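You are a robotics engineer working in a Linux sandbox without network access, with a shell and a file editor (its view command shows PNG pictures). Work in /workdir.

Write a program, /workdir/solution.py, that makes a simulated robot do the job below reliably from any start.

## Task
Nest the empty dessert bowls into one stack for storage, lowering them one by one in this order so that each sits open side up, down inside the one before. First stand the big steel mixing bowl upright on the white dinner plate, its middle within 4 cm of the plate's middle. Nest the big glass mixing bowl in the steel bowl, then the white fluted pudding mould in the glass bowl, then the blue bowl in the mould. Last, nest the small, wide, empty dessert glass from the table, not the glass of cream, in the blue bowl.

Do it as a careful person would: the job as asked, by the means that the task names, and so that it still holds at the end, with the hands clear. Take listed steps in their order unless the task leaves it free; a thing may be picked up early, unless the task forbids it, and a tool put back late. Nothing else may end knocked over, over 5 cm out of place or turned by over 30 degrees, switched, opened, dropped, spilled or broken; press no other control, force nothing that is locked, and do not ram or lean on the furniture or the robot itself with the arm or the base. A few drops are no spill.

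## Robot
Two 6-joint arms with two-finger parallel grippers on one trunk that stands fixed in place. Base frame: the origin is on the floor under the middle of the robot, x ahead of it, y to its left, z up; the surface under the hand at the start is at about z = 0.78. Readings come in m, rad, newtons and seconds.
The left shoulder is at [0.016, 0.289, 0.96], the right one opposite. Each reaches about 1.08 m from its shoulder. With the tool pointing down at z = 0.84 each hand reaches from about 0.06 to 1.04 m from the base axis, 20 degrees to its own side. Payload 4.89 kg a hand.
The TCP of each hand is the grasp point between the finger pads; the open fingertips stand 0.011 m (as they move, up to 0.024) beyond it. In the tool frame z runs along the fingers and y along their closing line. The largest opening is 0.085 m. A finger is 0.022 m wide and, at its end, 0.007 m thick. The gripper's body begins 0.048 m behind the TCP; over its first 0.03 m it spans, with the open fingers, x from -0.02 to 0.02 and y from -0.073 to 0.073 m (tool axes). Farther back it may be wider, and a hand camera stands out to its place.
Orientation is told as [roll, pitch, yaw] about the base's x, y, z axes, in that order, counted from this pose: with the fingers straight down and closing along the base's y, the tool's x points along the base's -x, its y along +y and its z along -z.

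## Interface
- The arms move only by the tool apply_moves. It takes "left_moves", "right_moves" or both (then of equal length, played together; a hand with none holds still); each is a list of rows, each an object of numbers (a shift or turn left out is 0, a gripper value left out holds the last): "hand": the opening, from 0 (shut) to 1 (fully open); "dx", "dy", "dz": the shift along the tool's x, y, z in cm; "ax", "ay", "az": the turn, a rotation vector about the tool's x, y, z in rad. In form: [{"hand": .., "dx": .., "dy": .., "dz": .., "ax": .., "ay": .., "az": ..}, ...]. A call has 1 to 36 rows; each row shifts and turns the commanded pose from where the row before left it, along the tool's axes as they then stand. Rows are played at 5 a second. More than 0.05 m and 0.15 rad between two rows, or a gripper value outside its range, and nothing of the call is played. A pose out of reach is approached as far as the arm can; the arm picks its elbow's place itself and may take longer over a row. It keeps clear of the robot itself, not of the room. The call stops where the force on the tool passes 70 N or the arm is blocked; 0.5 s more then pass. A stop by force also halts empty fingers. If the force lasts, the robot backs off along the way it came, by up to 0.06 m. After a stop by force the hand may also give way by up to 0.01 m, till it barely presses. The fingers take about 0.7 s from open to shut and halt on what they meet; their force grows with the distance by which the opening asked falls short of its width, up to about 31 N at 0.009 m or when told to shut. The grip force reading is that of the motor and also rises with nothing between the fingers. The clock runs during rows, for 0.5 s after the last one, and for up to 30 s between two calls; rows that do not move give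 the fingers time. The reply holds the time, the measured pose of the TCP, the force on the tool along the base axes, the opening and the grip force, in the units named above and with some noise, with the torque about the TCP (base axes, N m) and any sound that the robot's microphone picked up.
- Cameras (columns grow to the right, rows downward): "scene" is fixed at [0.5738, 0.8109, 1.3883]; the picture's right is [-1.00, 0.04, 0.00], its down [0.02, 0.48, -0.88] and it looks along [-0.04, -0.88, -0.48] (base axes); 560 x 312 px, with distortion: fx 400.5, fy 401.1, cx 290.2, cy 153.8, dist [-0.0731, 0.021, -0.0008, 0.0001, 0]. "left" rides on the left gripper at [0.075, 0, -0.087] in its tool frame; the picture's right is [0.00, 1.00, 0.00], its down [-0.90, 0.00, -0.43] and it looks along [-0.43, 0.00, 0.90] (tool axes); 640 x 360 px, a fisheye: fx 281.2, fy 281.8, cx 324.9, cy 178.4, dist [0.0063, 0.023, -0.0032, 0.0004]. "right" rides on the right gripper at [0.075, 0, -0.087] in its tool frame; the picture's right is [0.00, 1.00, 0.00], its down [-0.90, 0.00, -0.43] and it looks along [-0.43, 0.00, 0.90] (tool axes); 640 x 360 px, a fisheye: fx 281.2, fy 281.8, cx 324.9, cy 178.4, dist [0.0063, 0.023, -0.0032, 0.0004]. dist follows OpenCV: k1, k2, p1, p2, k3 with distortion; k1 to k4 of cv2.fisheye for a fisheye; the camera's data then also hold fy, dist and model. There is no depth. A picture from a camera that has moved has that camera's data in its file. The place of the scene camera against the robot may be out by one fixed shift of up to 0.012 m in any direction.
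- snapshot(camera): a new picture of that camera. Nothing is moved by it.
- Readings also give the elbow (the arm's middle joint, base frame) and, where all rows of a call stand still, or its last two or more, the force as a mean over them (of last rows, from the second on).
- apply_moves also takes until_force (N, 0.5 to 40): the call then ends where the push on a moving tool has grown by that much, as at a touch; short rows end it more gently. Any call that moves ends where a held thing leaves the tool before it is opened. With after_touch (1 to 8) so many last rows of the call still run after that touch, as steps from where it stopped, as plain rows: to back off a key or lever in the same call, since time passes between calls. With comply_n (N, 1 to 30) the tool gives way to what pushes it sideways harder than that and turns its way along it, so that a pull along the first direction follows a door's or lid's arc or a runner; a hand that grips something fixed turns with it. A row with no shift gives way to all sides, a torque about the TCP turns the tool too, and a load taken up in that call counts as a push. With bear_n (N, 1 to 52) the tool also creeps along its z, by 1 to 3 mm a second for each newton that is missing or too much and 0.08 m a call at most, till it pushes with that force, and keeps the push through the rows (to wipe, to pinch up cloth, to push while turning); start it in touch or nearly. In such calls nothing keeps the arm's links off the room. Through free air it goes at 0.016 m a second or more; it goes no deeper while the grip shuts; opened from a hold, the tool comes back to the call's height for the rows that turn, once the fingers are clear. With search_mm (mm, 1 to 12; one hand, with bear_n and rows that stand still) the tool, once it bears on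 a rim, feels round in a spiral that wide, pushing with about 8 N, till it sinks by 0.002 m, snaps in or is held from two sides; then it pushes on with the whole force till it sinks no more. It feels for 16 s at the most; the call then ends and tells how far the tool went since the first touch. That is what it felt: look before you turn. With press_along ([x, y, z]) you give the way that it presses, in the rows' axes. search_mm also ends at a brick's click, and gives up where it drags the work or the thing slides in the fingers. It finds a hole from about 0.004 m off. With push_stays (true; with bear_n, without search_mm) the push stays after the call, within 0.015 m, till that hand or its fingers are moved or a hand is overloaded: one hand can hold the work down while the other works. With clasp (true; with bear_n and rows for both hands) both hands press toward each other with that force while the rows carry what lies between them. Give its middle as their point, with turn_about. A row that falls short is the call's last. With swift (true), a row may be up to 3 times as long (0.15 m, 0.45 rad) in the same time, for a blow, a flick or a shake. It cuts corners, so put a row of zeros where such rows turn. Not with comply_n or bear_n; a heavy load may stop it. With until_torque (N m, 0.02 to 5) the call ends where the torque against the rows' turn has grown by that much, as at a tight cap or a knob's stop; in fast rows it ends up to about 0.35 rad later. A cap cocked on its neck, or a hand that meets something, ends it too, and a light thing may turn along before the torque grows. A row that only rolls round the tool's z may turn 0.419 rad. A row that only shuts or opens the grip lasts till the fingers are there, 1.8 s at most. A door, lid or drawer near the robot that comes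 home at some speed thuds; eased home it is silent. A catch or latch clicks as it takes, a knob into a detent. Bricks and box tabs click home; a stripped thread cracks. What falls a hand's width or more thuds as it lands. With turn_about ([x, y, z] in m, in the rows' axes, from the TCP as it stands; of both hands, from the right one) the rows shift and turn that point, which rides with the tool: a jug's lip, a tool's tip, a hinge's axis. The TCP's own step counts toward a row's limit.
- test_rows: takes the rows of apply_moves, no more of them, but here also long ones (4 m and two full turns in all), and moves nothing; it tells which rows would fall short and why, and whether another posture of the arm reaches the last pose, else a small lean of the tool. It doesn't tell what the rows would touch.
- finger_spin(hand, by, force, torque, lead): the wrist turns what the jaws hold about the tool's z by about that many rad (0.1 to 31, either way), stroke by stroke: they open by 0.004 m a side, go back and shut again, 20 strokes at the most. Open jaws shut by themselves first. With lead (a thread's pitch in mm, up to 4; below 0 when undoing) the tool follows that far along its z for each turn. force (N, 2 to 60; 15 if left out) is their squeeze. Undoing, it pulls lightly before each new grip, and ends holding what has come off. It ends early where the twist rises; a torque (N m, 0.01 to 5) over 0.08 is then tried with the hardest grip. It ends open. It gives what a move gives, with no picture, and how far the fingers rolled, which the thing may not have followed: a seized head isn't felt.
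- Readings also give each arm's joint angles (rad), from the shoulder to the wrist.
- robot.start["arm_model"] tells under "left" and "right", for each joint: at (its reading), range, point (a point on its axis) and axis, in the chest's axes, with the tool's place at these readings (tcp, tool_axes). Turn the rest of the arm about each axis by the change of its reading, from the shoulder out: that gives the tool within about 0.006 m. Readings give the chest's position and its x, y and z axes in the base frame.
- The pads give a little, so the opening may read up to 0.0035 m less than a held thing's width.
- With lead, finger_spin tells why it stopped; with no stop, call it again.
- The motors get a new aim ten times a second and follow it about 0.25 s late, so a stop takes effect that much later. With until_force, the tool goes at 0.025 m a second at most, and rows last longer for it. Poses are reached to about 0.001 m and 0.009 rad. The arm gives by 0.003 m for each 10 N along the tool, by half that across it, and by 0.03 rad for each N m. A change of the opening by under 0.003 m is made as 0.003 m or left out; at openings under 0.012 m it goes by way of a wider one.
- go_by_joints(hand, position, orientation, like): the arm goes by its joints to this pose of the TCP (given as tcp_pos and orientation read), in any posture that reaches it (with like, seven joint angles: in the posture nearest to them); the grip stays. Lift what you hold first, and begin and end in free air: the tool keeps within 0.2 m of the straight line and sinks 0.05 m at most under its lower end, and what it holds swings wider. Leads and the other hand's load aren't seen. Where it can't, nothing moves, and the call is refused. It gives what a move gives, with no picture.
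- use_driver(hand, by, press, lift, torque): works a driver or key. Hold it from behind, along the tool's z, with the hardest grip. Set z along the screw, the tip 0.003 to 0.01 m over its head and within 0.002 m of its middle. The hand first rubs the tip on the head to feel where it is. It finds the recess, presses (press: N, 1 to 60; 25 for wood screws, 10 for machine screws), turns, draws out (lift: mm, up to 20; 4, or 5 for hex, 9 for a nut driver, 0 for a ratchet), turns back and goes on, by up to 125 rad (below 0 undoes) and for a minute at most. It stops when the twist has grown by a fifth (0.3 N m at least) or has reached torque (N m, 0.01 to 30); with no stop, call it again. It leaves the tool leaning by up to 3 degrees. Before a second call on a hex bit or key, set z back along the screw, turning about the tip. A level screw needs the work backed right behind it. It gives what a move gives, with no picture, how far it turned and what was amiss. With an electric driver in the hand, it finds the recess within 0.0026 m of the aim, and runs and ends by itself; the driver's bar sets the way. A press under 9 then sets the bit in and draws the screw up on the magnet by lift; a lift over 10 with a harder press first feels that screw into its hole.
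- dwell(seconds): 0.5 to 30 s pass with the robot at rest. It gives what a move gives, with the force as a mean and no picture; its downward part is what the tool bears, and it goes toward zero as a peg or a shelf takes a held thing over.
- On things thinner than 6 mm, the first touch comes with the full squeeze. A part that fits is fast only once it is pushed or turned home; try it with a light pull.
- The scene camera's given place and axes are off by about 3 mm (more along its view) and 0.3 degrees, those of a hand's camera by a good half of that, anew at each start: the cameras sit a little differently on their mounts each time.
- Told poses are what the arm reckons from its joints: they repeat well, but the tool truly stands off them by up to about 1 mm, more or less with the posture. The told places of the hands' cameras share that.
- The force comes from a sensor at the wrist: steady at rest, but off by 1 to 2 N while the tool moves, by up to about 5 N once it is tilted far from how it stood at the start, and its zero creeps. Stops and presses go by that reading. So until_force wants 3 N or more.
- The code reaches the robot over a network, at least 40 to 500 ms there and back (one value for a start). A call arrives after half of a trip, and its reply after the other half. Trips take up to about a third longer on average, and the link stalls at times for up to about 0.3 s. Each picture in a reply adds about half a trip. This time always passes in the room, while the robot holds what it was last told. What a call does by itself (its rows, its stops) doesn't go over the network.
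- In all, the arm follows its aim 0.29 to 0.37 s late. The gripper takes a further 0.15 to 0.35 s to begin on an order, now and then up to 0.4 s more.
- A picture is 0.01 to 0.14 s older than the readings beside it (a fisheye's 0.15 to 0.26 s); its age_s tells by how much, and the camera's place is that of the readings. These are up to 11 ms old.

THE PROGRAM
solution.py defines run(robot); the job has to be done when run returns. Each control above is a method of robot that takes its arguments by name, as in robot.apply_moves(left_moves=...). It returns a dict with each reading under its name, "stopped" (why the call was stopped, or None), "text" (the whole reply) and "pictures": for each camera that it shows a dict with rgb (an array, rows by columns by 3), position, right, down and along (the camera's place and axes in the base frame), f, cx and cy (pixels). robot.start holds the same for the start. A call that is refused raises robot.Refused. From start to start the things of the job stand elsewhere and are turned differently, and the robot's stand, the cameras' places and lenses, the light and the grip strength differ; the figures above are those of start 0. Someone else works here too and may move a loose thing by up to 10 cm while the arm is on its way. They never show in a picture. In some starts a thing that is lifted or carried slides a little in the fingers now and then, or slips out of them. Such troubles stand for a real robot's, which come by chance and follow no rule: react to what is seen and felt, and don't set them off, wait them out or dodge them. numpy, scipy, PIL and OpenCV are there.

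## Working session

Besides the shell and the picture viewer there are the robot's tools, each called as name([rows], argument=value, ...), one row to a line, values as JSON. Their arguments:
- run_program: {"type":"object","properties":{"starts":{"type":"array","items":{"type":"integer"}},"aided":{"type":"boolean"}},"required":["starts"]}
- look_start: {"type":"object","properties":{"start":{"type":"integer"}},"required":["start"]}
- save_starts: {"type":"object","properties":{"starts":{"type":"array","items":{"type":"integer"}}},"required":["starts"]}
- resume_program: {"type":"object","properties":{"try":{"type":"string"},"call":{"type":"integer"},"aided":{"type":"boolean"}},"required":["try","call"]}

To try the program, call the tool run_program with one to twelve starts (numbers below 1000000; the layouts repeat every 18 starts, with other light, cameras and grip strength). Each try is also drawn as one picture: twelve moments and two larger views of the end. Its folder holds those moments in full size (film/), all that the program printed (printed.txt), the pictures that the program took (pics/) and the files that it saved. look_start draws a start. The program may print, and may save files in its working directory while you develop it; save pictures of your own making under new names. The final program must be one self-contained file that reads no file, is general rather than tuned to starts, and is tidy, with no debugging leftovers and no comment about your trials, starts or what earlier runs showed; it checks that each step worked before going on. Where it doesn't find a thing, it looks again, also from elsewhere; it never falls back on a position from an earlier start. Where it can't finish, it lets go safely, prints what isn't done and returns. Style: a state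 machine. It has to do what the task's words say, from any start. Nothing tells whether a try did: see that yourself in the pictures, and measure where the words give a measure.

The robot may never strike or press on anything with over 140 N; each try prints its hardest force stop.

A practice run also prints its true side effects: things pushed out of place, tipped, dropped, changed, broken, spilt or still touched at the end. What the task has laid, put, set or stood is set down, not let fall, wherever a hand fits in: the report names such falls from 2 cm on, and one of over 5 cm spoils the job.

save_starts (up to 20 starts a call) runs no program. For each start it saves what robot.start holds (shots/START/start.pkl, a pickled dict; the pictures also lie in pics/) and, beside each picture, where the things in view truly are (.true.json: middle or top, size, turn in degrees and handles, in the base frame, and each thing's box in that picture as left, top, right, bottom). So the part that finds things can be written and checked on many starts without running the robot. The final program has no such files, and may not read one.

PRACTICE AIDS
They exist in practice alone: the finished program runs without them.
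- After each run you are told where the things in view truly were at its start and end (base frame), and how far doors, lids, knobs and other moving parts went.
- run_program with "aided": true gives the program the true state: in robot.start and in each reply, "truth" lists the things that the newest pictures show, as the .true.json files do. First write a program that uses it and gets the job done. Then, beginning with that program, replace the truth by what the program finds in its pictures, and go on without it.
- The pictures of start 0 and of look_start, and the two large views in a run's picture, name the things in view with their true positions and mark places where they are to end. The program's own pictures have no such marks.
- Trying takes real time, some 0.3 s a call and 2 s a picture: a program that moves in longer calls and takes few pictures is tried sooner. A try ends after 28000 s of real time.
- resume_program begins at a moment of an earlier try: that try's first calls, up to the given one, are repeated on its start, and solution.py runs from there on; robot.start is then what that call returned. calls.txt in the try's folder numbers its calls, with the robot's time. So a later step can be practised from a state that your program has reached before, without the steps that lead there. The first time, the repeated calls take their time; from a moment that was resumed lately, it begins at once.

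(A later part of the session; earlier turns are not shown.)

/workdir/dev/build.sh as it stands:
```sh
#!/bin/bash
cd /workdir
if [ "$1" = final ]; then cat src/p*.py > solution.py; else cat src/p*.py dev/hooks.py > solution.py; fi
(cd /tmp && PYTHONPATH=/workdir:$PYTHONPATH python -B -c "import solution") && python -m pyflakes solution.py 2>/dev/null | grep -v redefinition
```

run_program(starts=[108,109,110,111,112,113,114,115,116])

```text
start 108: the program ran to its end; ended at 323 s after 158 calls; force stops 0; side effects: none; picture: runs/019_start108/film.png
truly, at the start (base frame, m): steel mixing bowl middle [0.5, 0.19, 0.842], turned -90.0 degrees; dinner plate middle [0.52, -0.12, 0.792], turned -90.0 degrees; glass mixing bowl middle [0.865, -0.415, 0.83], turned -166.0 degrees; steel bowl top [0.5, 0.19, 0.784], turned -90.0 degrees; fluted pudding mould middle [0.614, -0.403, 0.82], turned 174.0 degrees; glass bowl top [0.865, -0.415, 0.786], turned -166.0 degrees; blue bowl middle [0.962, -0.165, 0.811], turned -27.0 degrees; mould top [0.614, -0.403, 0.785], turned 174.0 degrees; dessert glass middle [0.67, 0.02, 0.811], turned -90.0 degrees; blue bowl top [0.962, -0.165, 0.784], turned -27.0 degrees; blender speed dial middle [0.757, 0.059, 0.857], turned to 0.0 degrees (shut 0.0, open 135.0); pulse button middle [0.763, 0.054, 0.818], slid to -0.0 (shut 0.0, open 0.003); teaspoon middle [0.742, 0.274, 0.834], turned -75.0 degrees; small black cup middle [0.748, 0.245, 0.808], turned -90.0 degrees; blender base middle [0.845, 0.059, 0.857], turned -90.0 degrees
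truly, at the end (base frame, m): steel mixing bowl middle [0.517, -0.122, 0.849], turned -70.0 degrees; dinner plate middle [0.52, -0.12, 0.792], turned -90.0 degrees; glass mixing bowl middle [0.516, -0.121, 0.851], turned -166.0 degrees; steel bowl top [0.517, -0.122, 0.79], turned -70.0 degrees; fluted pudding mould middle [0.517, -0.121, 0.85], turned 174.0 degrees; glass bowl top [0.515, -0.118, 0.806], turned -166.0 degrees; blue bowl middle [0.517, -0.123, 0.845], turned 13.0 degrees; mould top [0.518, -0.119, 0.814], turned 174.0 degrees; dessert glass middle [0.517, -0.125, 0.85], turned -91.0 degrees; blue bowl top [0.518, -0.122, 0.819], turned 13.0 degrees; drinking glass middle [0.758, -0.141, 0.826], turned -90.0 degrees
truly, parts that move: blender speed dial turns from 0 (shut) to 135 (open) degrees: 0 at the start, 0 to 0 on the way, 0 at the end; pulse button slides from 0 (shut) to 3 (open) mm: -0 at the start, -0 to -0 on the way, -0 at the end; jug safety pin slides from 0 (shut) to 5 (open) mm: -0 at the start, -0 to -0 on the way, -0 at the end
Done: all five vessels are nested on the plate.

start 109: the program ran to its end; ended at 325 s after 152 calls; force stops 0; side effects: none; picture: runs/019_start109/film.png
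truly, at the start (base frame, m): steel mixing bowl middle [0.55, 0.14, 0.842], turned -90.0 degrees; dinner plate middle [0.57, -0.17, 0.792], turned -90.0 degrees; glass mixing bowl middle [0.828, -0.471, 0.83], turned -160.0 degrees; steel bowl top [0.55, 0.14, 0.784], turned -90.0 degrees; fluted pudding mould middle [0.503, -0.504, 0.82], turned -167.0 degrees; glass bowl top [0.828, -0.471, 0.786], turned -160.0 degrees; blue bowl middle [1.016, -0.235, 0.811], turned 172.0 degrees; mould top [0.503, -0.504, 0.785], turned -167.0 degrees; dessert glass middle [0.72, -0.03, 0.811], turned -90.0 degrees
truly, at the end (base frame, m): steel mixing bowl middle [0.567, -0.171, 0.849], turned -90.0 degrees; dinner plate middle [0.57, -0.17, 0.792], turned -90.0 degrees; glass mixing bowl middle [0.567, -0.17, 0.851], turned -157.0 degrees; steel bowl top [0.567, -0.171, 0.79], turned -90.0 degrees; fluted pudding mould middle [0.567, -0.17, 0.85], turned -160.0 degrees; glass bowl top [0.565, -0.17, 0.806], turned -157.0 degrees; blue bowl middle [0.566, -0.17, 0.845], turned -174.0 degrees; mould top [0.567, -0.168, 0.815], turned -160.0 degrees; dessert glass middle [0.568, -0.171, 0.85], turned -86.0 degrees; blue bowl top [0.566, -0.169, 0.819], turned -174.0 degrees; drinking glass middle [0.808, -0.191, 0.826], turned -90.0 degrees
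truly, parts that move: blender speed dial turns from 0 (shut) to 135 (open) degrees: 0 at the start, 0 to 0 on the way, 0 at the end; pulse button slides from 0 (shut) to 3 (open) mm: -0 at the start, -0 to -0 on the way, -0 at the end; jug safety pin slides from 0 (shut) to 5 (open) mm: -0 at the start, -0 to -0 on the way, -0 at the end
Done: all five vessels are nested on the plate.

start 110: the program ran to its end; ended at 316 s after 152 calls; force stops 0; side effects: none; picture: runs/019_start110/film.png
truly, at the start (base frame, m): steel mixing bowl middle [0.493, 0.167, 0.842], turned 92.0 degrees; dinner plate middle [0.47, -0.17, 0.792], turned -90.0 degrees; glass mixing bowl middle [0.717, -0.477, 0.83], turned -15.0 degrees; steel bowl top [0.493, 0.167, 0.784], turned 92.0 degrees; fluted pudding mould middle [0.429, -0.47, 0.82], turned -36.0 degrees; glass bowl top [0.717, -0.477, 0.786], turned -15.0 degrees; blue bowl middle [0.858, -0.223, 0.811], turned -90.0 degrees; mould top [0.429, -0.47, 0.785], turned -36.0 degrees; dessert glass middle [0.62, -0.03, 0.811], turned -90.0 degrees; blue bowl top [0.858, -0.223, 0.784], turned -90.0 degrees; blender speed dial middle [0.707, 0.009, 0.857], turned to 0.0 degrees (shut 0.0, open 135.0); pulse button middle [0.713, 0.004, 0.818], slid to -0.0 (shut 0.0, open 0.003)
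truly, at the end (base frame, m): steel mixing bowl middle [0.471, -0.171, 0.849], turned 131.0 degrees; dinner plate middle [0.47, -0.17, 0.792], turned -90.0 degrees; glass mixing bowl middle [0.469, -0.171, 0.851], turned -16.0 degrees; steel bowl top [0.471, -0.171, 0.79], turned 131.0 degrees; fluted pudding mould middle [0.47, -0.171, 0.85], turned -15.0 degrees; glass bowl top [0.467, -0.171, 0.806], turned -16.0 degrees; blue bowl middle [0.47, -0.173, 0.845], turned -19.0 degrees; mould top [0.47, -0.172, 0.814], turned -15.0 degrees; dessert glass middle [0.469, -0.169, 0.85], turned -96.0 degrees; blue bowl top [0.47, -0.173, 0.819], turned -19.0 degrees; drinking glass middle [0.708, -0.19, 0.826], turned -90.0 degrees
truly, parts that move: blender speed dial turns from 0 (shut) to 135 (open) degrees: 0 at the start, 0 to 0 on the way, 0 at the end; pulse button slides from 0 (shut) to 3 (open) mm: -0 at the start, -0 to -0 on the way, -0 at the end; jug safety pin slides from 0 (shut) to 5 (open) mm: -0 at the start, -0 to -0 on the way, -0 at the end
Done: all five vessels are nested on the plate.

start 111: the program ran to its end; ended at 347 s after 171 calls; force stops 0; side effects: none; picture: runs/019_start111/film.png
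truly, at the start (base frame, m): steel mixing bowl middle [0.576, 0.25, 0.842], turned 110.0 degrees; dinner plate middle [0.57, -0.12, 0.792], turned -90.0 degrees; glass mixing bowl middle [0.828, -0.42, 0.83], turned 88.0 degrees; steel bowl top [0.576, 0.25, 0.784], turned 110.0 degrees; fluted pudding mould middle [0.592, -0.44, 0.82], turned -98.0 degrees; glass bowl top [0.828, -0.42, 0.786], turned 88.0 degrees; blue bowl middle [0.996, -0.163, 0.811], turned -1.0 degrees; mould top [0.592, -0.44, 0.785], turned -98.0 degrees; dessert glass middle [0.72, 0.02, 0.811], turned -90.0 degrees; blender speed dial middle [0.807, 0.059, 0.857], turned to 0.0 degrees (shut 0.0, open 135.0)
truly, at the end (base frame, m): steel mixing bowl middle [0.57, -0.123, 0.849], turned 109.0 degrees; dinner plate middle [0.57, -0.12, 0.792], turned -90.0 degrees; glass mixing bowl middle [0.569, -0.122, 0.851], turned 68.0 degrees; steel bowl top [0.57, -0.123, 0.79], turned 109.0 degrees; fluted pudding mould middle [0.568, -0.121, 0.85], turned -110.0 degrees; glass bowl top [0.567, -0.121, 0.806], turned 68.0 degrees; blue bowl middle [0.569, -0.122, 0.845], turned 23.0 degrees; mould top [0.565, -0.119, 0.815], turned -110.0 degrees; dessert glass middle [0.575, -0.126, 0.849], turned -85.0 degrees; blue bowl top [0.567, -0.12, 0.819], turned 23.0 degrees; drinking glass middle [0.808, -0.14, 0.826], turned -90.0 degrees
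truly, parts that move: blender speed dial turns from 0 (shut) to 135 (open) degrees: 0 at the start, 0 to 0 on the way, 0 at the end; pulse button slides from 0 (shut) to 3 (open) mm: -0 at the start, -0 to -0 on the way, -0 at the end; jug safety pin slides from 0 (shut) to 5 (open) mm: -0 at the start, -0 to -0 on the way, -0 at the end
Done: all five vessels are nested on the plate.

start 112: the program ran to its end; ended at 314 s after 170 calls; force stops 0; side effects: none; picture: runs/019_start112/film.png
truly, at the start (base frame, m): steel mixing bowl middle [0.5, 0.19, 0.842], turned -90.0 degrees; dinner plate middle [0.52, -0.12, 0.792], turned -90.0 degrees; glass mixing bowl middle [0.894, -0.41, 0.83], turned 6.0 degrees; steel bowl top [0.5, 0.19, 0.784], turned -90.0 degrees; fluted pudding mould middle [0.53, -0.375, 0.82], turned -3.0 degrees; glass bowl top [0.894, -0.41, 0.786], turned 6.0 degrees; blue bowl middle [1.017, -0.19, 0.811], turned 2.0 degrees; mould top [0.53, -0.375, 0.785], turned -3.0 degrees; dessert glass middle [0.67, 0.02, 0.811], turned -90.0 degrees; blue bowl top [1.017, -0.19, 0.784], turned 2.0 degrees; blender speed dial middle [0.757, 0.059, 0.857], turned to 0.0 degrees (shut 0.0, open 135.0)
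truly, at the end (base frame, m): steel mixing bowl middle [0.518, -0.119, 0.849], turned -69.0 degrees; dinner plate middle [0.52, -0.12, 0.792], turned -90.0 degrees; glass mixing bowl middle [0.517, -0.12, 0.851], turned 2.0 degrees; steel bowl top [0.517, -0.119, 0.79], turned -69.0 degrees; fluted pudding mould middle [0.518, -0.12, 0.85], turned -39.0 degrees; glass bowl top [0.515, -0.121, 0.806], turned 2.0 degrees; blue bowl middle [0.516, -0.12, 0.845], turned 0.0 degrees; mould top [0.518, -0.121, 0.814], turned -39.0 degrees; dessert glass middle [0.521, -0.126, 0.85], turned -88.0 degrees; blue bowl top [0.517, -0.121, 0.819], turned 0.0 degrees; drinking glass middle [0.758, -0.141, 0.826], turned -90.0 degrees
truly, parts that move: blender speed dial turns from 0 (shut) to 135 (open) degrees: 0 at the start, 0 to 0 on the way, 0 at the end; pulse button slides from 0 (shut) to 3 (open) mm: -0 at the start, -0 to -0 on the way, -0 at the end; jug safety pin slides from 0 (shut) to 5 (open) mm: -0 at the start, -0 to -0 on the way, -0 at the end
Done: all five vessels are nested on the plate.

start 113: the program ran to its end; ended at 266 s after 152 calls; force stops 0; side effects: none; picture: runs/019_start113/film.png
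truly, at the start (base frame, m): steel mixing bowl middle [0.52, 0.221, 0.842], turned 90.0 degrees; dinner plate middle [0.57, -0.12, 0.792], turned -90.0 degrees; glass mixing bowl middle [0.865, -0.407, 0.83], turned -100.0 degrees; steel bowl top [0.52, 0.221, 0.784], turned 90.0 degrees; fluted pudding mould middle [0.511, -0.42, 0.82], turned -47.0 degrees; glass bowl top [0.865, -0.407, 0.786], turned -100.0 degrees; blue bowl middle [0.992, -0.151, 0.811], turned -57.0 degrees; mould top [0.511, -0.42, 0.785], turned -47.0 degrees; dessert glass middle [0.72, 0.02, 0.811], turned -90.0 degrees; drinking glass middle [0.808, -0.141, 0.826], turned -90.0 degrees
truly, at the end (base frame, m): steel mixing bowl middle [0.568, -0.121, 0.849], turned 92.0 degrees; dinner plate middle [0.57, -0.12, 0.792], turned -90.0 degrees; glass mixing bowl middle [0.568, -0.12, 0.851], turned -111.0 degrees; steel bowl top [0.568, -0.121, 0.79], turned 92.0 degrees; fluted pudding mould middle [0.569, -0.12, 0.85], turned -46.0 degrees; glass bowl top [0.568, -0.118, 0.806], turned -111.0 degrees; blue bowl middle [0.567, -0.122, 0.845], turned -65.0 degrees; mould top [0.571, -0.118, 0.815], turned -46.0 degrees; dessert glass middle [0.568, -0.123, 0.85], turned -92.0 degrees; blue bowl top [0.568, -0.12, 0.819], turned -65.0 degrees; drinking glass middle [0.808, -0.141, 0.826], turned -90.0 degrees
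truly, parts that move: blender speed dial turns from 0 (shut) to 135 (open) degrees: 0 at the start, 0 to 0 on the way, 0 at the end; pulse button slides from 0 (shut) to 3 (open) mm: -0 at the start, -0 to -0 on the way, -0 at the end; jug safety pin slides from 0 (shut) to 5 (open) mm: -0 at the start, -0 to -0 on the way, -0 at the end
Done: all five vessels are nested on the plate.

start 114: the program ran to its end; ended at 291 s after 150 calls; force stops 0; side effects: none; picture: runs/019_start114/film.png
truly, at the start (base frame, m): steel mixing bowl middle [0.55, 0.14, 0.842], turned -90.0 degrees; dinner plate middle [0.57, -0.17, 0.792], turned -90.0 degrees; glass mixing bowl middle [0.922, -0.41, 0.83], turned -86.0 degrees; steel bowl top [0.55, 0.14, 0.784], turned -90.0 degrees; fluted pudding mould middle [0.502, -0.465, 0.82], turned 18.0 degrees; glass bowl top [0.922, -0.41, 0.786], turned -86.0 degrees; blue bowl middle [1.089, -0.182, 0.811], turned -77.0 degrees; mould top [0.502, -0.465, 0.785], turned 18.0 degrees; dessert glass middle [0.72, -0.03, 0.811], turned -90.0 degrees; blender speed dial middle [0.807, 0.009, 0.857], turned to 0.0 degrees (shut 0.0, open 135.0)
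truly, at the end (base frame, m): steel mixing bowl middle [0.566, -0.17, 0.849], turned -89.0 degrees; dinner plate middle [0.57, -0.17, 0.792], turned -90.0 degrees; glass mixing bowl middle [0.563, -0.171, 0.851], turned -78.0 degrees; steel bowl top [0.566, -0.17, 0.79], turned -89.0 degrees; fluted pudding mould middle [0.564, -0.171, 0.85], turned 30.0 degrees; glass bowl top [0.559, -0.173, 0.807], turned -78.0 degrees; blue bowl middle [0.563, -0.172, 0.846], turned -62.0 degrees; mould top [0.562, -0.171, 0.815], turned 30.0 degrees; dessert glass middle [0.566, -0.171, 0.85], turned -92.0 degrees; blue bowl top [0.562, -0.172, 0.819], turned -62.0 degrees; drinking glass middle [0.808, -0.191, 0.826], turned -90.0 degrees
truly, parts that move: blender speed dial turns from 0 (shut) to 135 (open) degrees: 0 at the start, 0 to 0 on the way, 0 at the end; pulse button slides from 0 (shut) to 3 (open) mm: -0 at the start, -0 to -0 on the way, -0 at the end; jug safety pin slides from 0 (shut) to 5 (open) mm: -0 at the start, -0 to -0 on the way, -0 at the end
Done: all five vessels are nested on the plate.

start 115: the program ran to its end; ended at 296 s after 160 calls; force stops 0; side effects: none; picture: runs/019_start115/film.png
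truly, at the start (base frame, m): steel mixing bowl middle [0.44, 0.243, 0.842], turned 90.0 degrees; dinner plate middle [0.52, -0.17, 0.792], turned -90.0 degrees; glass mixing bowl middle [0.798, -0.379, 0.83], turned -90.0 degrees; steel bowl top [0.44, 0.243, 0.784], turned 90.0 degrees; fluted pudding mould middle [0.459, -0.527, 0.82], turned -173.0 degrees; glass bowl top [0.798, -0.379, 0.786], turned -90.0 degrees; blue bowl middle [0.886, -0.18, 0.811], turned 94.0 degrees; mould top [0.459, -0.527, 0.785], turned -173.0 degrees; dessert glass middle [0.67, -0.03, 0.811], turned -90.0 degrees
truly, at the end (base frame, m): steel mixing bowl middle [0.515, -0.172, 0.849], turned 110.0 degrees; dinner plate middle [0.52, -0.17, 0.792], turned -90.0 degrees; glass mixing bowl middle [0.517, -0.172, 0.851], turned -79.0 degrees; steel bowl top [0.515, -0.172, 0.79], turned 110.0 degrees; fluted pudding mould middle [0.517, -0.171, 0.85], turned -173.0 degrees; glass bowl top [0.52, -0.171, 0.806], turned -79.0 degrees; blue bowl middle [0.517, -0.173, 0.845], turned 129.0 degrees; mould top [0.52, -0.168, 0.815], turned -173.0 degrees; dessert glass middle [0.514, -0.178, 0.849], turned -99.0 degrees; blue bowl top [0.519, -0.171, 0.819], turned 129.0 degrees; drinking glass middle [0.758, -0.19, 0.826], turned -90.0 degrees
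truly, parts that move: blender speed dial turns from 0 (shut) to 135 (open) degrees: 0 at the start, 0 to 0 on the way, 0 at the end; jug safety pin slides from 0 (shut) to 5 (open) mm: -0 at the start, -0 to -0 on the way, -0 at the end; pulse button slides from 0 (shut) to 3 (open) mm: -0 at the start, -0 to -0 on the way, -0 at the end
Done: all five vessels are nested on the plate.

start 116: the program ran to its end; ended at 267 s after 152 calls; force stops 0; side effects: none; picture: runs/019_start116/film.png
truly, at the start (base frame, m): steel mixing bowl middle [0.5, 0.19, 0.842], turned -90.0 degrees; dinner plate middle [0.52, -0.12, 0.792], turned -90.0 degrees; glass mixing bowl middle [0.887, -0.389, 0.83], turned -157.0 degrees; steel bowl top [0.5, 0.19, 0.784], turned -90.0 degrees; fluted pudding mould middle [0.464, -0.411, 0.82], turned -124.0 degrees; glass bowl top [0.887, -0.389, 0.786], turned -157.0 degrees; blue bowl middle [0.994, -0.102, 0.811], turned 176.0 degrees; mould top [0.464, -0.411, 0.785], turned -124.0 degrees; dessert glass middle [0.67, 0.02, 0.811], turned -90.0 degrees
truly, at the end (base frame, m): steel mixing bowl middle [0.518, -0.117, 0.849], turned -70.0 degrees; dinner plate middle [0.52, -0.12, 0.792], turned -90.0 degrees; glass mixing bowl middle [0.517, -0.117, 0.851], turned -158.0 degrees; steel bowl top [0.518, -0.117, 0.79], turned -70.0 degrees; fluted pudding mould middle [0.518, -0.116, 0.85], turned -102.0 degrees; glass bowl top [0.516, -0.115, 0.806], turned -158.0 degrees; blue bowl middle [0.516, -0.125, 0.849], turned -154.0 degrees; mould top [0.519, -0.114, 0.815], turned -102.0 degrees; dessert glass middle [0.518, -0.119, 0.853], turned -95.0 degrees; blue bowl top [0.515, -0.127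, 0.822], turned -154.0 degrees; drinking glass middle [0.758, -0.141, 0.826], turned -90.0 degrees
truly, parts that move: blender speed dial turns from 0 (shut) to 135 (open) degrees: 0 at the start, 0 to 0 on the way, 0 at the end; pulse button slides from 0 (shut) to 3 (open) mm: -0 at the start, -0 to -0 on the way, -0 at the end; jug safety pin slides from 0 (shut) to 5 (open) mm: -0 at the start, -0 to -0 on the way, -0 at the end
Done: all five vessels are nested on the plate.
```

View /workdir/runs/019_start116/film.png

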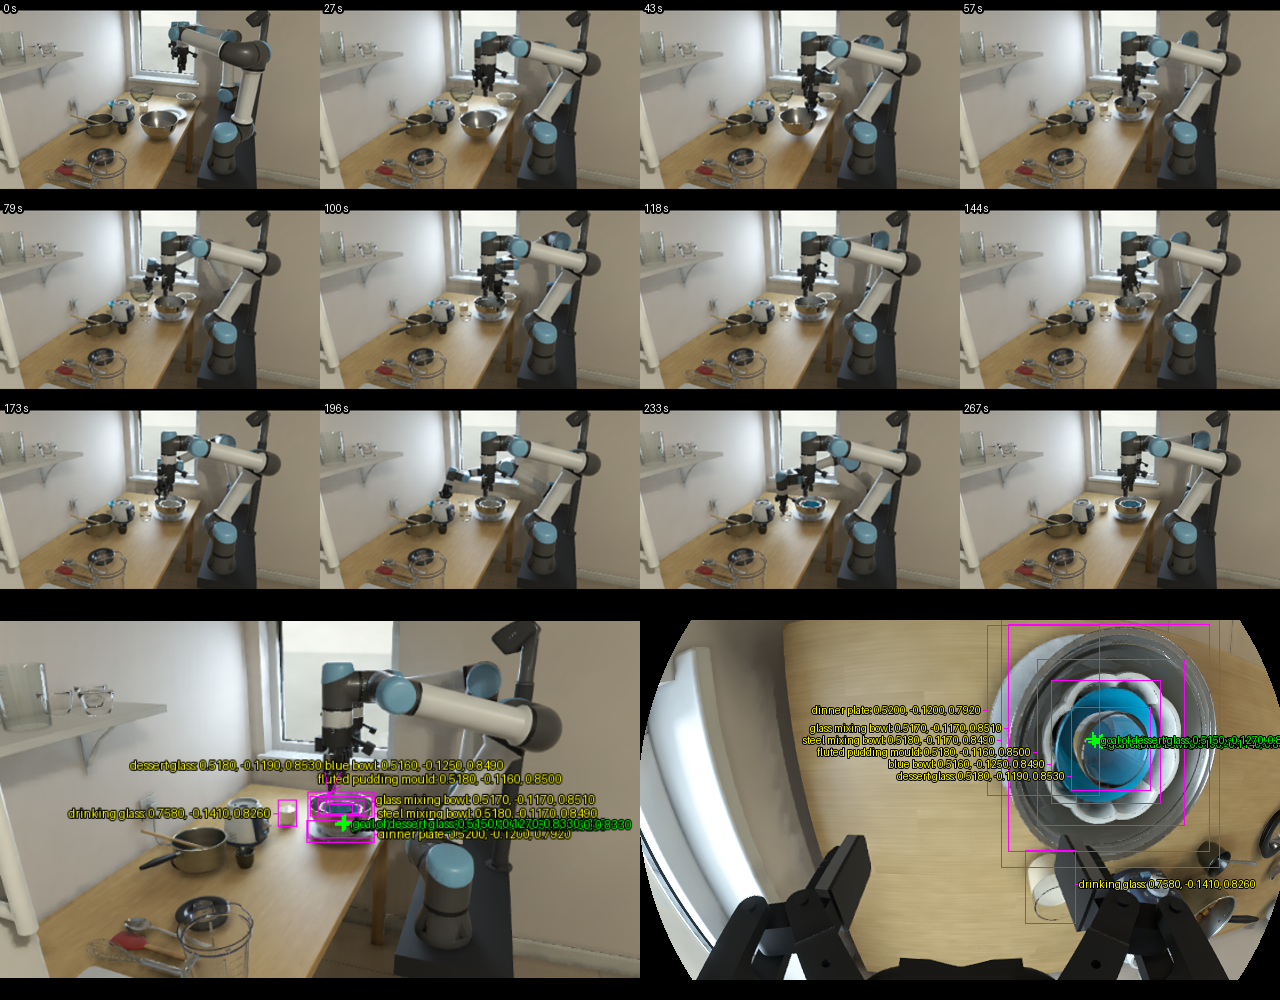

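run_program(starts=[117,118,119,120,121,122,123,124,125])

```text
start 117: the program ran to its end; ended at 278 s after 152 calls; force stops 0; side effects: none; picture: runs/020_start117/film.png
truly, at the start (base frame, m): steel mixing bowl middle [0.454, 0.239, 0.842], turned -16.0 degrees; dinner plate middle [0.47, -0.12, 0.792], turned -90.0 degrees; glass mixing bowl middle [0.748, -0.329, 0.83], turned -90.0 degrees; steel bowl top [0.454, 0.239, 0.784], turned -16.0 degrees; fluted pudding mould middle [0.503, -0.445, 0.82], turned -6.0 degrees; glass bowl top [0.748, -0.329, 0.786], turned -90.0 degrees; blue bowl middle [0.955, -0.184, 0.811], turned 6.0 degrees; mould top [0.503, -0.445, 0.785], turned -6.0 degrees; dessert glass middle [0.62, 0.02, 0.811], turned -90.0 degrees; blue bowl top [0.955, -0.184, 0.784], turned 6.0 degrees; blender speed dial middle [0.707, 0.059, 0.857], turned to 0.0 degrees (shut 0.0, open 135.0); pulse button middle [0.713, 0.054, 0.818], slid to -0.0 (shut 0.0, open 0.003); teaspoon middle [0.692, 0.274, 0.834], turned -75.0 degrees; small black cup middle [0.698, 0.245, 0.808], turned -90.0 degrees; blender base middle [0.795, 0.059, 0.857], turned -90.0 degrees; drinking glass middle [0.708, -0.14, 0.826], turned -90.0 degrees
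truly, at the end (base frame, m): steel mixing bowl middle [0.468, -0.117, 0.849], turned 14.0 degrees; dinner plate middle [0.47, -0.12, 0.792], turned -90.0 degrees; glass mixing bowl middle [0.467, -0.117, 0.851], turned -119.0 degrees; steel bowl top [0.468, -0.117, 0.79], turned 14.0 degrees; fluted pudding mould middle [0.467, -0.116, 0.85], turned -7.0 degrees; glass bowl top [0.465, -0.115, 0.806], turned -119.0 degrees; blue bowl middle [0.468, -0.116, 0.845], turned 37.0 degrees; mould top [0.466, -0.114, 0.815], turned -7.0 degrees; dessert glass middle [0.468, -0.117, 0.85], turned -87.0 degrees; blue bowl top [0.467, -0.114, 0.819], turned 37.0 degrees; drinking glass middle [0.708, -0.14, 0.826], turned -90.0 degrees
truly, parts that move: blender speed dial turns from 0 (shut) to 135 (open) degrees: 0 at the start, 0 to 0 on the way, 0 at the end; pulse button slides from 0 (shut) to 3 (open) mm: -0 at the start, -0 to -0 on the way, -0 at the end; jug safety pin slides from 0 (shut) to 5 (open) mm: -0 at the start, -0 to -0 on the way, -0 at the end
Done: all five vessels are nested on the plate.

start 118: the program ran to its end; ended at 301 s after 152 calls; force stops 0; side effects: none; picture: runs/020_start118/film.png
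truly, at the start (base frame, m): steel mixing bowl middle [0.461, 0.217, 0.842], turned 87.0 degrees; dinner plate middle [0.47, -0.12, 0.792], turned -90.0 degrees; glass mixing bowl middle [0.781, -0.392, 0.83], turned 1.0 degrees; steel bowl top [0.461, 0.217, 0.784], turned 87.0 degrees; fluted pudding mould middle [0.473, -0.398, 0.82], turned 154.0 degrees; glass bowl top [0.781, -0.392, 0.786], turned 1.0 degrees; blue bowl middle [0.858, -0.173, 0.811], turned -90.0 degrees; mould top [0.473, -0.398, 0.785], turned 154.0 degrees; dessert glass middle [0.62, 0.02, 0.811], turned -90.0 degrees; blue bowl top [0.858, -0.173, 0.784], turned -90.0 degrees; blender speed dial middle [0.707, 0.059, 0.857], turned to 0.0 degrees (shut 0.0, open 135.0); pulse button middle [0.713, 0.054, 0.818], slid to -0.0 (shut 0.0, open 0.003)
truly, at the end (base frame, m): steel mixing bowl middle [0.471, -0.12, 0.849], turned 115.0 degrees; dinner plate middle [0.47, -0.12, 0.792], turned -90.0 degrees; glass mixing bowl middle [0.47, -0.12, 0.851], turned 2.0 degrees; steel bowl top [0.471, -0.12, 0.79], turned 115.0 degrees; fluted pudding mould middle [0.471, -0.12, 0.85], turned 170.0 degrees; glass bowl top [0.468, -0.119, 0.806], turned 2.0 degrees; blue bowl middle [0.471, -0.122, 0.845], turned -62.0 degrees; mould top [0.471, -0.12, 0.814], turned 170.0 degrees; dessert glass middle [0.473, -0.123, 0.85], turned -92.0 degrees; blue bowl top [0.472, -0.122, 0.819], turned -62.0 degrees; drinking glass middle [0.708, -0.14, 0.826], turned -90.0 degrees
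truly, parts that move: blender speed dial turns from 0 (shut) to 135 (open) degrees: 0 at the start, 0 to 0 on the way, 0 at the end; pulse button slides from 0 (shut) to 3 (open) mm: -0 at the start, -0 to -0 on the way, -0 at the end; jug safety pin slides from 0 (shut) to 5 (open) mm: -0 at the start, -0 to -0 on the way, -0 at the end
Done: all five vessels are nested on the plate.

start 119: the program ran to its end; ended at 289 s after 158 calls; force stops 0; side effects: none; picture: runs/020_start119/film.png
truly, at the start (base frame, m): steel mixing bowl middle [0.5, 0.19, 0.842], turned -90.0 degrees; dinner plate middle [0.52, -0.12, 0.792], turned -90.0 degrees; glass mixing bowl middle [0.852, -0.355, 0.83], turned -3.0 degrees; steel bowl top [0.5, 0.19, 0.784], turned -90.0 degrees; fluted pudding mould middle [0.432, -0.415, 0.82], turned 107.0 degrees; glass bowl top [0.852, -0.355, 0.786], turned -3.0 degrees; blue bowl middle [1.025, -0.125, 0.811], turned 113.0 degrees; mould top [0.432, -0.415, 0.785], turned 107.0 degrees; dessert glass middle [0.67, 0.02, 0.811], turned -90.0 degrees; blender speed dial middle [0.757, 0.059, 0.857], turned to 0.0 degrees (shut 0.0, open 135.0)
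truly, at the end (base frame, m): steel mixing bowl middle [0.518, -0.12, 0.849], turned -70.0 degrees; dinner plate middle [0.52, -0.12, 0.792], turned -90.0 degrees; glass mixing bowl middle [0.518, -0.119, 0.851], turned -4.0 degrees; steel bowl top [0.518, -0.12, 0.79], turned -70.0 degrees; fluted pudding mould middle [0.518, -0.12, 0.85], turned 56.0 degrees; glass bowl top [0.516, -0.117, 0.806], turned -4.0 degrees; blue bowl middle [0.517, -0.122, 0.845], turned 125.0 degrees; mould top [0.518, -0.12, 0.814], turned 56.0 degrees; dessert glass middle [0.519, -0.122, 0.85], turned -87.0 degrees; blue bowl top [0.517, -0.122, 0.819], turned 125.0 degrees; drinking glass middle [0.758, -0.141, 0.826], turned -90.0 degrees
truly, parts that move: blender speed dial turns from 0 (shut) to 135 (open) degrees: 0 at the start, 0 to 0 on the way, 0 at the end; jug safety pin slides from 0 (shut) to 5 (open) mm: -0 at the start, -0 to -0 on the way, -0 at the end; pulse button slides from 0 (shut) to 3 (open) mm: -0 at the start, -0 to -0 on the way, -0 at the end
Done: all five vessels are nested on the plate.

start 120: the program ran to its end; ended at 279 s after 152 calls; force stops 0; side effects: none; picture: runs/020_start120/film.png
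truly, at the start (base frame, m): steel mixing bowl middle [0.555, 0.167, 0.842], turned 175.0 degrees; dinner plate middle [0.52, -0.17, 0.792], turned -90.0 degrees; glass mixing bowl middle [0.841, -0.486, 0.83], turned -124.0 degrees; steel bowl top [0.555, 0.167, 0.784], turned 175.0 degrees; fluted pudding mould middle [0.513, -0.499, 0.82], turned 24.0 degrees; glass bowl top [0.841, -0.486, 0.786], turned -124.0 degrees; blue bowl middle [0.908, -0.223, 0.811], turned -90.0 degrees; mould top [0.513, -0.499, 0.785], turned 24.0 degrees; dessert glass middle [0.67, -0.03, 0.811], turned -90.0 degrees; blue bowl top [0.908, -0.223, 0.784], turned -90.0 degrees; blender speed dial middle [0.757, 0.009, 0.857], turned to 0.0 degrees (shut 0.0, open 135.0)
truly, at the end (base frame, m): steel mixing bowl middle [0.52, -0.171, 0.849], turned -166.0 degrees; dinner plate middle [0.52, -0.17, 0.792], turned -90.0 degrees; glass mixing bowl middle [0.52, -0.17, 0.851], turned -128.0 degrees; steel bowl top [0.52, -0.171, 0.79], turned -166.0 degrees; fluted pudding mould middle [0.521, -0.169, 0.85], turned 24.0 degrees; glass bowl top [0.518, -0.168, 0.806], turned -128.0 degrees; blue bowl middle [0.518, -0.179, 0.849], turned -72.0 degrees; mould top [0.521, -0.167, 0.815], turned 24.0 degrees; dessert glass middle [0.524, -0.173, 0.853], turned -93.0 degrees; blue bowl top [0.517, -0.18, 0.823], turned -72.0 degrees; drinking glass middle [0.758, -0.191, 0.826], turned -90.0 degrees
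truly, parts that move: blender speed dial turns from 0 (shut) to 135 (open) degrees: 0 at the start, 0 to 0 on the way, 0 at the end; pulse button slides from 0 (shut) to 3 (open) mm: -0 at the start, -0 to -0 on the way, -0 at the end; jug safety pin slides from 0 (shut) to 5 (open) mm: -0 at the start, -0 to -0 on the way, -0 at the end
Done: all five vessels are nested on the plate.

start 121: the program ran to its end; ended at 350 s after 152 calls; force stops 0; side effects: none; picture: runs/020_start121/film.png
truly, at the start (base frame, m): steel mixing bowl middle [0.5, 0.14, 0.842], turned -90.0 degrees; dinner plate middle [0.52, -0.17, 0.792], turned -90.0 degrees; glass mixing bowl middle [0.838, -0.476, 0.83], turned 112.0 degrees; steel bowl top [0.5, 0.14, 0.784], turned -90.0 degrees; fluted pudding mould middle [0.525, -0.51, 0.82], turned -125.0 degrees; glass bowl top [0.838, -0.476, 0.786], turned 112.0 degrees; blue bowl middle [0.908, -0.223, 0.811], turned -90.0 degrees; mould top [0.525, -0.51, 0.785], turned -125.0 degrees; dessert glass middle [0.697, 0.043, 0.811], turned -4.0 degrees; blue bowl top [0.908, -0.223, 0.784], turned -90.0 degrees
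truly, at the end (base frame, m): steel mixing bowl middle [0.518, -0.167, 0.849], turned -70.0 degrees; dinner plate middle [0.52, -0.17, 0.792], turned -90.0 degrees; glass mixing bowl middle [0.517, -0.167, 0.851], turned 113.0 degrees; steel bowl top [0.518, -0.167, 0.79], turned -70.0 degrees; fluted pudding mould middle [0.518, -0.167, 0.85], turned -118.0 degrees; glass bowl top [0.515, -0.167, 0.806], turned 113.0 degrees; blue bowl middle [0.518, -0.167, 0.845], turned -79.0 degrees; mould top [0.517, -0.165, 0.814], turned -118.0 degrees; dessert glass middle [0.519, -0.169, 0.85], turned 13.0 degrees; blue bowl top [0.517, -0.166, 0.819], turned -79.0 degrees; drinking glass middle [0.758, -0.191, 0.826], turned -90.0 degrees
truly, parts that move: blender speed dial turns from 0 (shut) to 135 (open) degrees: 0 at the start, 0 to 0 on the way, 0 at the end; pulse button slides from 0 (shut) to 3 (open) mm: -0 at the start, -0 to -0 on the way, -0 at the end; jug safety pin slides from 0 (shut) to 5 (open) mm: -0 at the start, -0 to -0 on the way, -0 at the end
Done: all five vessels are nested on the plate.

start 122: the program ran to its end; ended at 281 s after 152 calls; force stops 0; side effects: none; picture: runs/020_start122/film.png
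truly, at the start (base frame, m): steel mixing bowl middle [0.5, 0.19, 0.842], turned -90.0 degrees; dinner plate middle [0.52, -0.12, 0.792], turned -90.0 degrees; glass mixing bowl middle [0.798, -0.329, 0.83], turned -90.0 degrees; steel bowl top [0.5, 0.19, 0.784], turned -90.0 degrees; fluted pudding mould middle [0.48, -0.406, 0.82], turned 21.0 degrees; glass bowl top [0.798, -0.329, 0.786], turned -90.0 degrees; blue bowl middle [0.908, -0.173, 0.811], turned -90.0 degrees; mould top [0.48, -0.406, 0.785], turned 21.0 degrees; dessert glass middle [0.67, 0.02, 0.811], turned -90.0 degrees; blender speed dial middle [0.757, 0.059, 0.857], turned to 0.0 degrees (shut 0.0, open 135.0); pulse button middle [0.763, 0.054, 0.818], slid to -0.0 (shut 0.0, open 0.003)
truly, at the end (base frame, m): steel mixing bowl middle [0.518, -0.124, 0.849], turned -70.0 degrees; dinner plate middle [0.52, -0.12, 0.792], turned -90.0 degrees; glass mixing bowl middle [0.517, -0.124, 0.851], turned -69.0 degrees; steel bowl top [0.518, -0.124, 0.79], turned -70.0 degrees; fluted pudding mould middle [0.518, -0.124, 0.85], turned -31.0 degrees; glass bowl top [0.516, -0.126, 0.806], turned -69.0 degrees; blue bowl middle [0.517, -0.124, 0.845], turned -79.0 degrees; mould top [0.518, -0.124, 0.814], turned -31.0 degrees; dessert glass middle [0.518, -0.126, 0.85], turned -92.0 degrees; blue bowl top [0.517, -0.124, 0.819], turned -79.0 degrees; drinking glass middle [0.758, -0.14, 0.826], turned -90.0 degrees
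truly, parts that move: blender speed dial turns from 0 (shut) to 135 (open) degrees: 0 at the start, 0 to 0 on the way, 0 at the end; pulse button slides from 0 (shut) to 3 (open) mm: -0 at the start, -0 to -0 on the way, -0 at the end; jug safety pin slides from 0 (shut) to 5 (open) mm: -0 at the start, -0 to -0 on the way, -0 at the end
Done: all five vessels are nested on the plate.

start 123: the program ran to its end; ended at 303 s after 152 calls; force stops 0; side effects: none; picture: runs/020_start123/film.png
truly, at the start (base frame, m): steel mixing bowl middle [0.5, 0.14, 0.842], turned -90.0 degrees; dinner plate middle [0.52, -0.17, 0.792], turned -90.0 degrees; glass mixing bowl middle [0.864, -0.428, 0.83], turned -87.0 degrees; steel bowl top [0.5, 0.14, 0.784], turned -90.0 degrees; fluted pudding mould middle [0.565, -0.433, 0.82], turned 89.0 degrees; glass bowl top [0.864, -0.428, 0.786], turned -87.0 degrees; blue bowl middle [1.033, -0.219, 0.811], turned 88.0 degrees; mould top [0.565, -0.433, 0.785], turned 89.0 degrees; dessert glass middle [0.67, -0.03, 0.811], turned -90.0 degrees; blender speed dial middle [0.757, 0.009, 0.857], turned to 0.0 degrees (shut 0.0, open 135.0); teaspoon middle [0.742, 0.224, 0.834], turned -75.0 degrees; pulse button middle [0.763, 0.004, 0.818], slid to -0.0 (shut 0.0, open 0.003); small black cup middle [0.748, 0.195, 0.808], turned -90.0 degrees; blender base middle [0.845, 0.009, 0.857], turned -90.0 degrees; drinking glass middle [0.758, -0.19, 0.826], turned -90.0 degrees
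truly, at the end (base frame, m): steel mixing bowl middle [0.519, -0.169, 0.849], turned -70.0 degrees; dinner plate middle [0.52, -0.17, 0.792], turned -90.0 degrees; glass mixing bowl middle [0.52, -0.171, 0.851], turned -89.0 degrees; steel bowl top [0.519, -0.169, 0.79], turned -70.0 degrees; fluted pudding mould middle [0.521, -0.171, 0.85], turned 55.0 degrees; glass bowl top [0.52, -0.174, 0.806], turned -89.0 degrees; blue bowl middle [0.519, -0.169, 0.845], turned 97.0 degrees; mould top [0.523, -0.173, 0.815], turned 55.0 degrees; dessert glass middle [0.518, -0.17, 0.85], turned -91.0 degrees; blue bowl top [0.521, -0.171, 0.819], turned 97.0 degrees; drinking glass middle [0.758, -0.19, 0.826], turned -90.0 degrees
truly, parts that move: blender speed dial turns from 0 (shut) to 135 (open) degrees: 0 at the start, 0 to 0 on the way, 0 at the end; pulse button slides from 0 (shut) to 3 (open) mm: -0 at the start, -0 to -0 on the way, -0 at the end; jug safety pin slides from 0 (shut) to 5 (open) mm: -0 at the start, -0 to -0 on the way, -0 at the end
Done: all five vessels are nested on the plate.

start 124: the program ran to its end; ended at 294 s after 158 calls; force stops 0; side effects: none; picture: runs/020_start124/film.png
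truly, at the start (base frame, m): steel mixing bowl middle [0.514, 0.233, 0.842], turned 5.0 degrees; dinner plate middle [0.52, -0.17, 0.792], turned -90.0 degrees; glass mixing bowl middle [0.798, -0.379, 0.83], turned -90.0 degrees; steel bowl top [0.514, 0.233, 0.784], turned 5.0 degrees; fluted pudding mould middle [0.464, -0.443, 0.82], turned 164.0 degrees; glass bowl top [0.798, -0.379, 0.786], turned -90.0 degrees; blue bowl middle [0.908, -0.223, 0.811], turned -90.0 degrees; mould top [0.464, -0.443, 0.785], turned 164.0 degrees; dessert glass middle [0.67, -0.03, 0.811], turned -90.0 degrees
truly, at the end (base frame, m): steel mixing bowl middle [0.518, -0.171, 0.849], turned 23.0 degrees; dinner plate middle [0.52, -0.17, 0.792], turned -90.0 degrees; glass mixing bowl middle [0.518, -0.172, 0.851], turned -69.0 degrees; steel bowl top [0.518, -0.171, 0.79], turned 23.0 degrees; fluted pudding mould middle [0.518, -0.171, 0.85], turned 166.0 degrees; glass bowl top [0.517, -0.175, 0.806], turned -69.0 degrees; blue bowl middle [0.518, -0.171, 0.845], turned -65.0 degrees; mould top [0.517, -0.171, 0.814], turned 166.0 degrees; dessert glass middle [0.52, -0.171, 0.85], turned -96.0 degrees; blue bowl top [0.517, -0.171, 0.819], turned -65.0 degrees; drinking glass middle [0.758, -0.191, 0.826], turned -90.0 degrees
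truly, parts that move: blender speed dial turns from 0 (shut) to 135 (open) degrees: 0 at the start, 0 to 0 on the way, 0 at the end; pulse button slides from 0 (shut) to 3 (open) mm: -0 at the start, -0 to -0 on the way, -0 at the end; jug safety pin slides from 0 (shut) to 5 (open) mm: -0 at the start, -0 to -0 on the way, -0 at the end
Done: all five vessels are nested on the plate.

start 125: the program ran to its end; ended at 270 s after 152 calls; force stops 0; side effects: none; picture: runs/020_start125/film.png
truly, at the start (base frame, m): steel mixing bowl middle [0.417, 0.165, 0.842], turned 4.0 degrees; dinner plate middle [0.405, -0.132, 0.792], turned -173.0 degrees; glass mixing bowl middle [0.764, -0.439, 0.83], turned 7.0 degrees; steel bowl top [0.417, 0.165, 0.784], turned 4.0 degrees; fluted pudding mould middle [0.491, -0.499, 0.82], turned 37.0 degrees; glass bowl top [0.764, -0.439, 0.786], turned 7.0 degrees; blue bowl middle [0.858, -0.223, 0.811], turned -90.0 degrees; mould top [0.491, -0.499, 0.785], turned 37.0 degrees; dessert glass middle [0.637, 0.026, 0.811], turned -88.0 degrees; blender speed dial middle [0.707, 0.009, 0.857], turned to 0.0 degrees (shut 0.0, open 135.0); pulse button middle [0.713, 0.004, 0.818], slid to -0.0 (shut 0.0, open 0.003); teaspoon middle [0.692, 0.224, 0.834], turned -75.0 degrees; small black cup middle [0.698, 0.195, 0.808], turned -90.0 degrees; blender base middle [0.795, 0.009, 0.857], turned -90.0 degrees
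truly, at the end (base frame, m): steel mixing bowl middle [0.4, -0.13, 0.849], turned 54.0 degrees; dinner plate middle [0.405, -0.132, 0.792], turned -173.0 degrees; glass mixing bowl middle [0.399, -0.129, 0.851], turned 4.0 degrees; steel bowl top [0.4, -0.13, 0.79], turned 54.0 degrees; fluted pudding mould middle [0.399, -0.129, 0.85], turned 39.0 degrees; glass bowl top [0.397, -0.129, 0.806], turned 4.0 degrees; blue bowl middle [0.405, -0.136, 0.849], turned -14.0 degrees; mould top [0.398, -0.128, 0.815], turned 39.0 degrees; dessert glass middle [0.398, -0.13, 0.853], turned -25.0 degrees; blue bowl top [0.406, -0.138, 0.822], turned -14.0 degrees; drinking glass middle [0.708, -0.191, 0.826], turned -90.0 degrees
truly, parts that move: blender speed dial turns from 0 (shut) to 135 (open) degrees: 0 at the start, 0 to 0 on the way, 0 at the end; pulse button slides from 0 (shut) to 3 (open) mm: -0 at the start, -0 to -0 on the way, -0 at the end; jug safety pin slides from 0 (shut) to 5 (open) mm: -0 at the start, -0 to -0 on the way, -0 at the end
Done: all five vessels are nested on the plate.
```

```bash
cd /workdir && cat dev/hooks.py; cat dev/dig.py; sed -n 100,122p runs/019_start116/calls.txt | cut -c1-260; dev/build.sh
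```

```text
# ---- development hooks
import pickle as _pk, time as _tm, traceback as _tb
_LOG=open('log.txt','w')
def log(*a): print(*a,file=_LOG,flush=True)
def _f(v,n=1,k=1000): return '['+' '.join(f'{x*k:.{n}f}' for x in v)+']'
class Rec:
    def __init__(s,robot):
        s._r=robot; s.start=robot.start; s.Refused=robot.Refused; s.truth={}; s.n=0; s.shots=[]; s._note(robot.start); s.tag=''; s.last=robot.start; s.job=None
    def _note(s,rep):
        s.fresh={}
        for t in rep.get('truth') or []:
            if 'centre' in t: s.truth[t['name']]=t; s.fresh[t['name']]=t
    def __getattr__(s,name):
        f=getattr(s._r,name)
        def call(**kw):
            rep=f(**kw); s.n+=1
            if name=='snapshot':
                s._note(rep)
                pic=dict(rep['pictures'][kw['camera']]); pic['rgb']=cv2.imencode('.png',pic['rgb'][:,:,::-1])[1]
                j=s.job; tup=lambda r:r and (r.kind.name,r.centre,r.axes)
                s.shots.append(dict(n=s.n,tag=s.tag,pic=pic,truth=dict(s.fresh),read={k:v for k,v in s.last.items() if k.startswith('right_')},mount=j.mount,held=tup(j.held),places=[tup(r) for r in j.places.values()]))
            elif name=='test_rows':
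                if 'fall short' in rep['text']: log('  test',rep['text'][:200])
            elif 'right_tcp_pos' in rep:
                s.last=rep
                log(f"  {s.n} t{rep['time_s']} {_f(rep['right_tcp_pos'],0)} {_f(rep['right_orientation'],0,57.3)} F{rep['right_contact_force']} w{rep['right_gripper_width']*1000:.1f} g{rep['right_finger_force']:.0f} {(rep['stopped'] or '').replace('stopped in row','row').replace('the force on the tool changed','TOUCH')[:75]}".replace(', ',' '),*[l[:120] for l in rep['text'].split('\n') if 'sound' in l or 'heard' in l or 'short' in l])
            return rep
        return call
    def save(s): _pk.dump(s.shots,open('shots.pkl','wb'))
_REC=[None]; _DEPTH=[0]
def _say(what,r):
    t=_REC[0].fresh.get(r.kind.name)
    log(f"    {what} #{len(_REC[0].shots)-1} {r.kind.name[:7]} {_f(r.centre,0)} tilt {r.tilt:.1f} sup {r.support:.2f} seen {r.seen:.2f}"+(f" | err {_f(r.middle-t['centre'])} true tilt {t['tilt']}" if t else ''))
def _wrap(name,quiet=False):
    f=globals()[name]
    def g(*a,**k):
        _DEPTH[0]+=1; t0=_tm.process_time()
        try: r=f(*a,**k)
        finally: _DEPTH[0]-=1
        if not _DEPTH[0] and not _REC[0].tag.startswith('SURVEY'):
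            if isinstance(r,Rim):
                if not(_REC[0].tag.startswith('FIND') and name=='fit_rim' and (r.seen<0.6 or r.sure())): _say(name[:4],r)
            elif name.startswith('plan') or name.startswith('find'): log('    '+name,(np.round(r[0]*57.3),_f(r[1][0].position,0),_f(r[1][-1].position,0)) if name=='plan_carry' and r else r,f'{_tm.process_time()-t0:.1f}s')
        return r
    globals()[name]=g
for _n in ('fit_held','fit_rim','find_upright','calibrate','plan_grip','plan_aside','plan_carry'): _wrap(_n)
def _state(name):
    f=getattr(Job,name)
    def g(self):
        _REC[0].tag=f'{name.upper()} {self.handling.kind.name[:7]}'; log('==',_REC[0].tag); return f(self)
    setattr(Job,name,g)
for _s in State:
    if _s is not State.DONE: _state(_s.name.lower())
_firm=Job.hold_is_firm
def _firm2(self):
    r=_firm(self); log(f"    firm {r} swing {np.degrees(np.arccos(min(1,self.first_hold.axes[:,2]@self.held.axes[:,2]))):.1f} at {_f(rim_at_fingers(self.held))}"); return r
Job.hold_is_firm=_firm2
def run(robot):
    r=_REC[0]=Rec(robot); r.job=Job(r)
    try: r.job.run()
    except Exception: log(_tb.format_exc()); print('CRASH',_tb.format_exc()[-300:])
    finally: r.save()
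#!/usr/bin/env python
"""digest of run logs"""
import sys,re,glob,pickle
for run in sys.argv[1:]:
    L=open(run+'/log.txt').read().split('\n'); print('##',run,open(run+'/printed.txt').read().strip()[-200:])
    line=''; cur=None; st=''
    for l in L:
        if l.startswith('=='):
            _,st,nm=l.split(' ',2)
            if nm!=cur:
                if line: print(line)
                line=nm[:5]+':'; cur=nm
            if st not in('SURVEY','APPROACH','PINCH','ALIGN','RELEASE'): line+=' '+{'FIND':'F','LIFT':'Li','CARRY':'C','LOWER':'Lo','INSPECT':'I'}.get(st,st)
        m=re.match(r'\s+(fit_|find) #(\d+) (.{7}).* tilt ([\d.]+) sup ([\d.]+) seen ([\d.]+)(?: \| err \[(.*)\] true tilt (\d+))?',l)
        if m:
            own=m[3][:5]==cur[:5]
            if m[7]:
                e=[float(x) for x in m[7].split()]
                bad=max(map(abs,e))>5 or (own and abs(float(m[4])-int(m[8]))>4)
                if bad and (st!='INSPECT' or not own): line+=f'<#{m[2]} {m[3][:5]} e{[round(x) for x in e]} t{m[4]}/{m[8]} s{m[5]}>'
            if st=='INSPECT' and own: line+=f'(t{float(m[4]):.0f}/{m[8]}'+(f' e{[round(x) for x in e]}' if m[7] and bad else '')+')'
            if float(m[5])<0.75 and st!='FIND': line+=f'<#{m[2]} {m[3][:5]} sup{m[5]} seen{m[6]}>'
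        m=re.match(r'\s+firm (\w+) swing ([\d.]+) at \[(.*)\]',l)
        if m and (m[1]=='False' or float(m[2])>4): line+=f'[{m[1]} sw{m[2]} z{m[3].split()[2]}]'
        if 'plan_grip' in l:
            m=re.search(r'\(([-\d.e]+)\), (-?1), ([\d.]+)',l); line+=f' b{float(m[1])*57.3%360:.0f}'+(f'+{m[3]}' if float(m[3]) else '') if m else ' NOGRIP'
        if 'plan_aside' in l and '[0. 0. 0.]' not in l: line+=' aside'
        if 'plan_carry' in l: m=re.search(r'\(([-\d.]+)\).*\d+ -?\d+ (\d+)\]',l); line+=f'(b{float(m[1])%360:.0f} z{m[2]})' if m else ' NOCARRY'
        m=re.match(r'\s+(\d+) t[\d.]+ \[(.*?)\] \[.*?\] F\[(.*?)\] w([\d.]+) g(\d+) (.*)',l)
        if m:
            F=[float(x) for x in m[3].split()]
            if 'TOUCH' in m[6]: line+=f' T{m[2].split()[2]}' if st in('LOWER','PUT_BACK') else f' !TOUCH@{m[1]}'
            elif m[6].strip(): line+=f' !@{m[1]}:{m[6][:90]}'
            elif st=='LOWER' and False: pass
            if max(abs(F[0]),abs(F[1]))>5 or F[2]>5: line+=f' F@{m[1]}{F}'
            if st=='LIFT': line+=f' w{m[4]}'
        if l.startswith(('  test','Traceback')): line+=' '+l.strip()[:130]
    print(line.replace(', ',' '))
    try:
        T={}
        for s in pickle.load(open(run+'/shots.pkl','rb'))[-2:]: T.update(s['truth'])
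        p=T['dinner plate']['centre']
        print('  end:',' '.join(f"{k[:5]}({(T[k]['centre'][0]-p[0])*1000:.0f},{(T[k]['centre'][1]-p[1])*1000:.0f},{T[k]['centre'][2]*1000:.0f} t{T[k]['tilt']})" for k in('steel mixing bowl','glass mixing bowl','fluted pudding mould','blue bowl','dessert glass') if k in T))
    except Exception as e: pass
100 185.2 s snapshot
101 185.6 s test_rows
102 190.0 s apply_moves
103 190.1 s snapshot
104 191.4 s apply_moves
105 193.7 s apply_moves
106 195.5 s apply_moves
107 198.0 s apply_moves
108 198.1 s snapshot
109 198.5 s test_rows
110 201.1 s apply_moves
111 201.2 s snapshot
112 205.4 s apply_moves
113 205.5 s snapshot
114 208.2 s apply_moves
115 208.2 s snapshot
116 209.8 s apply_moves
117 212.2 s apply_moves
118 213.9 s apply_moves
119 215.5 s apply_moves
120 217.6 s apply_moves
121 219.6 s apply_moves
122 222.3 s apply_moves
```

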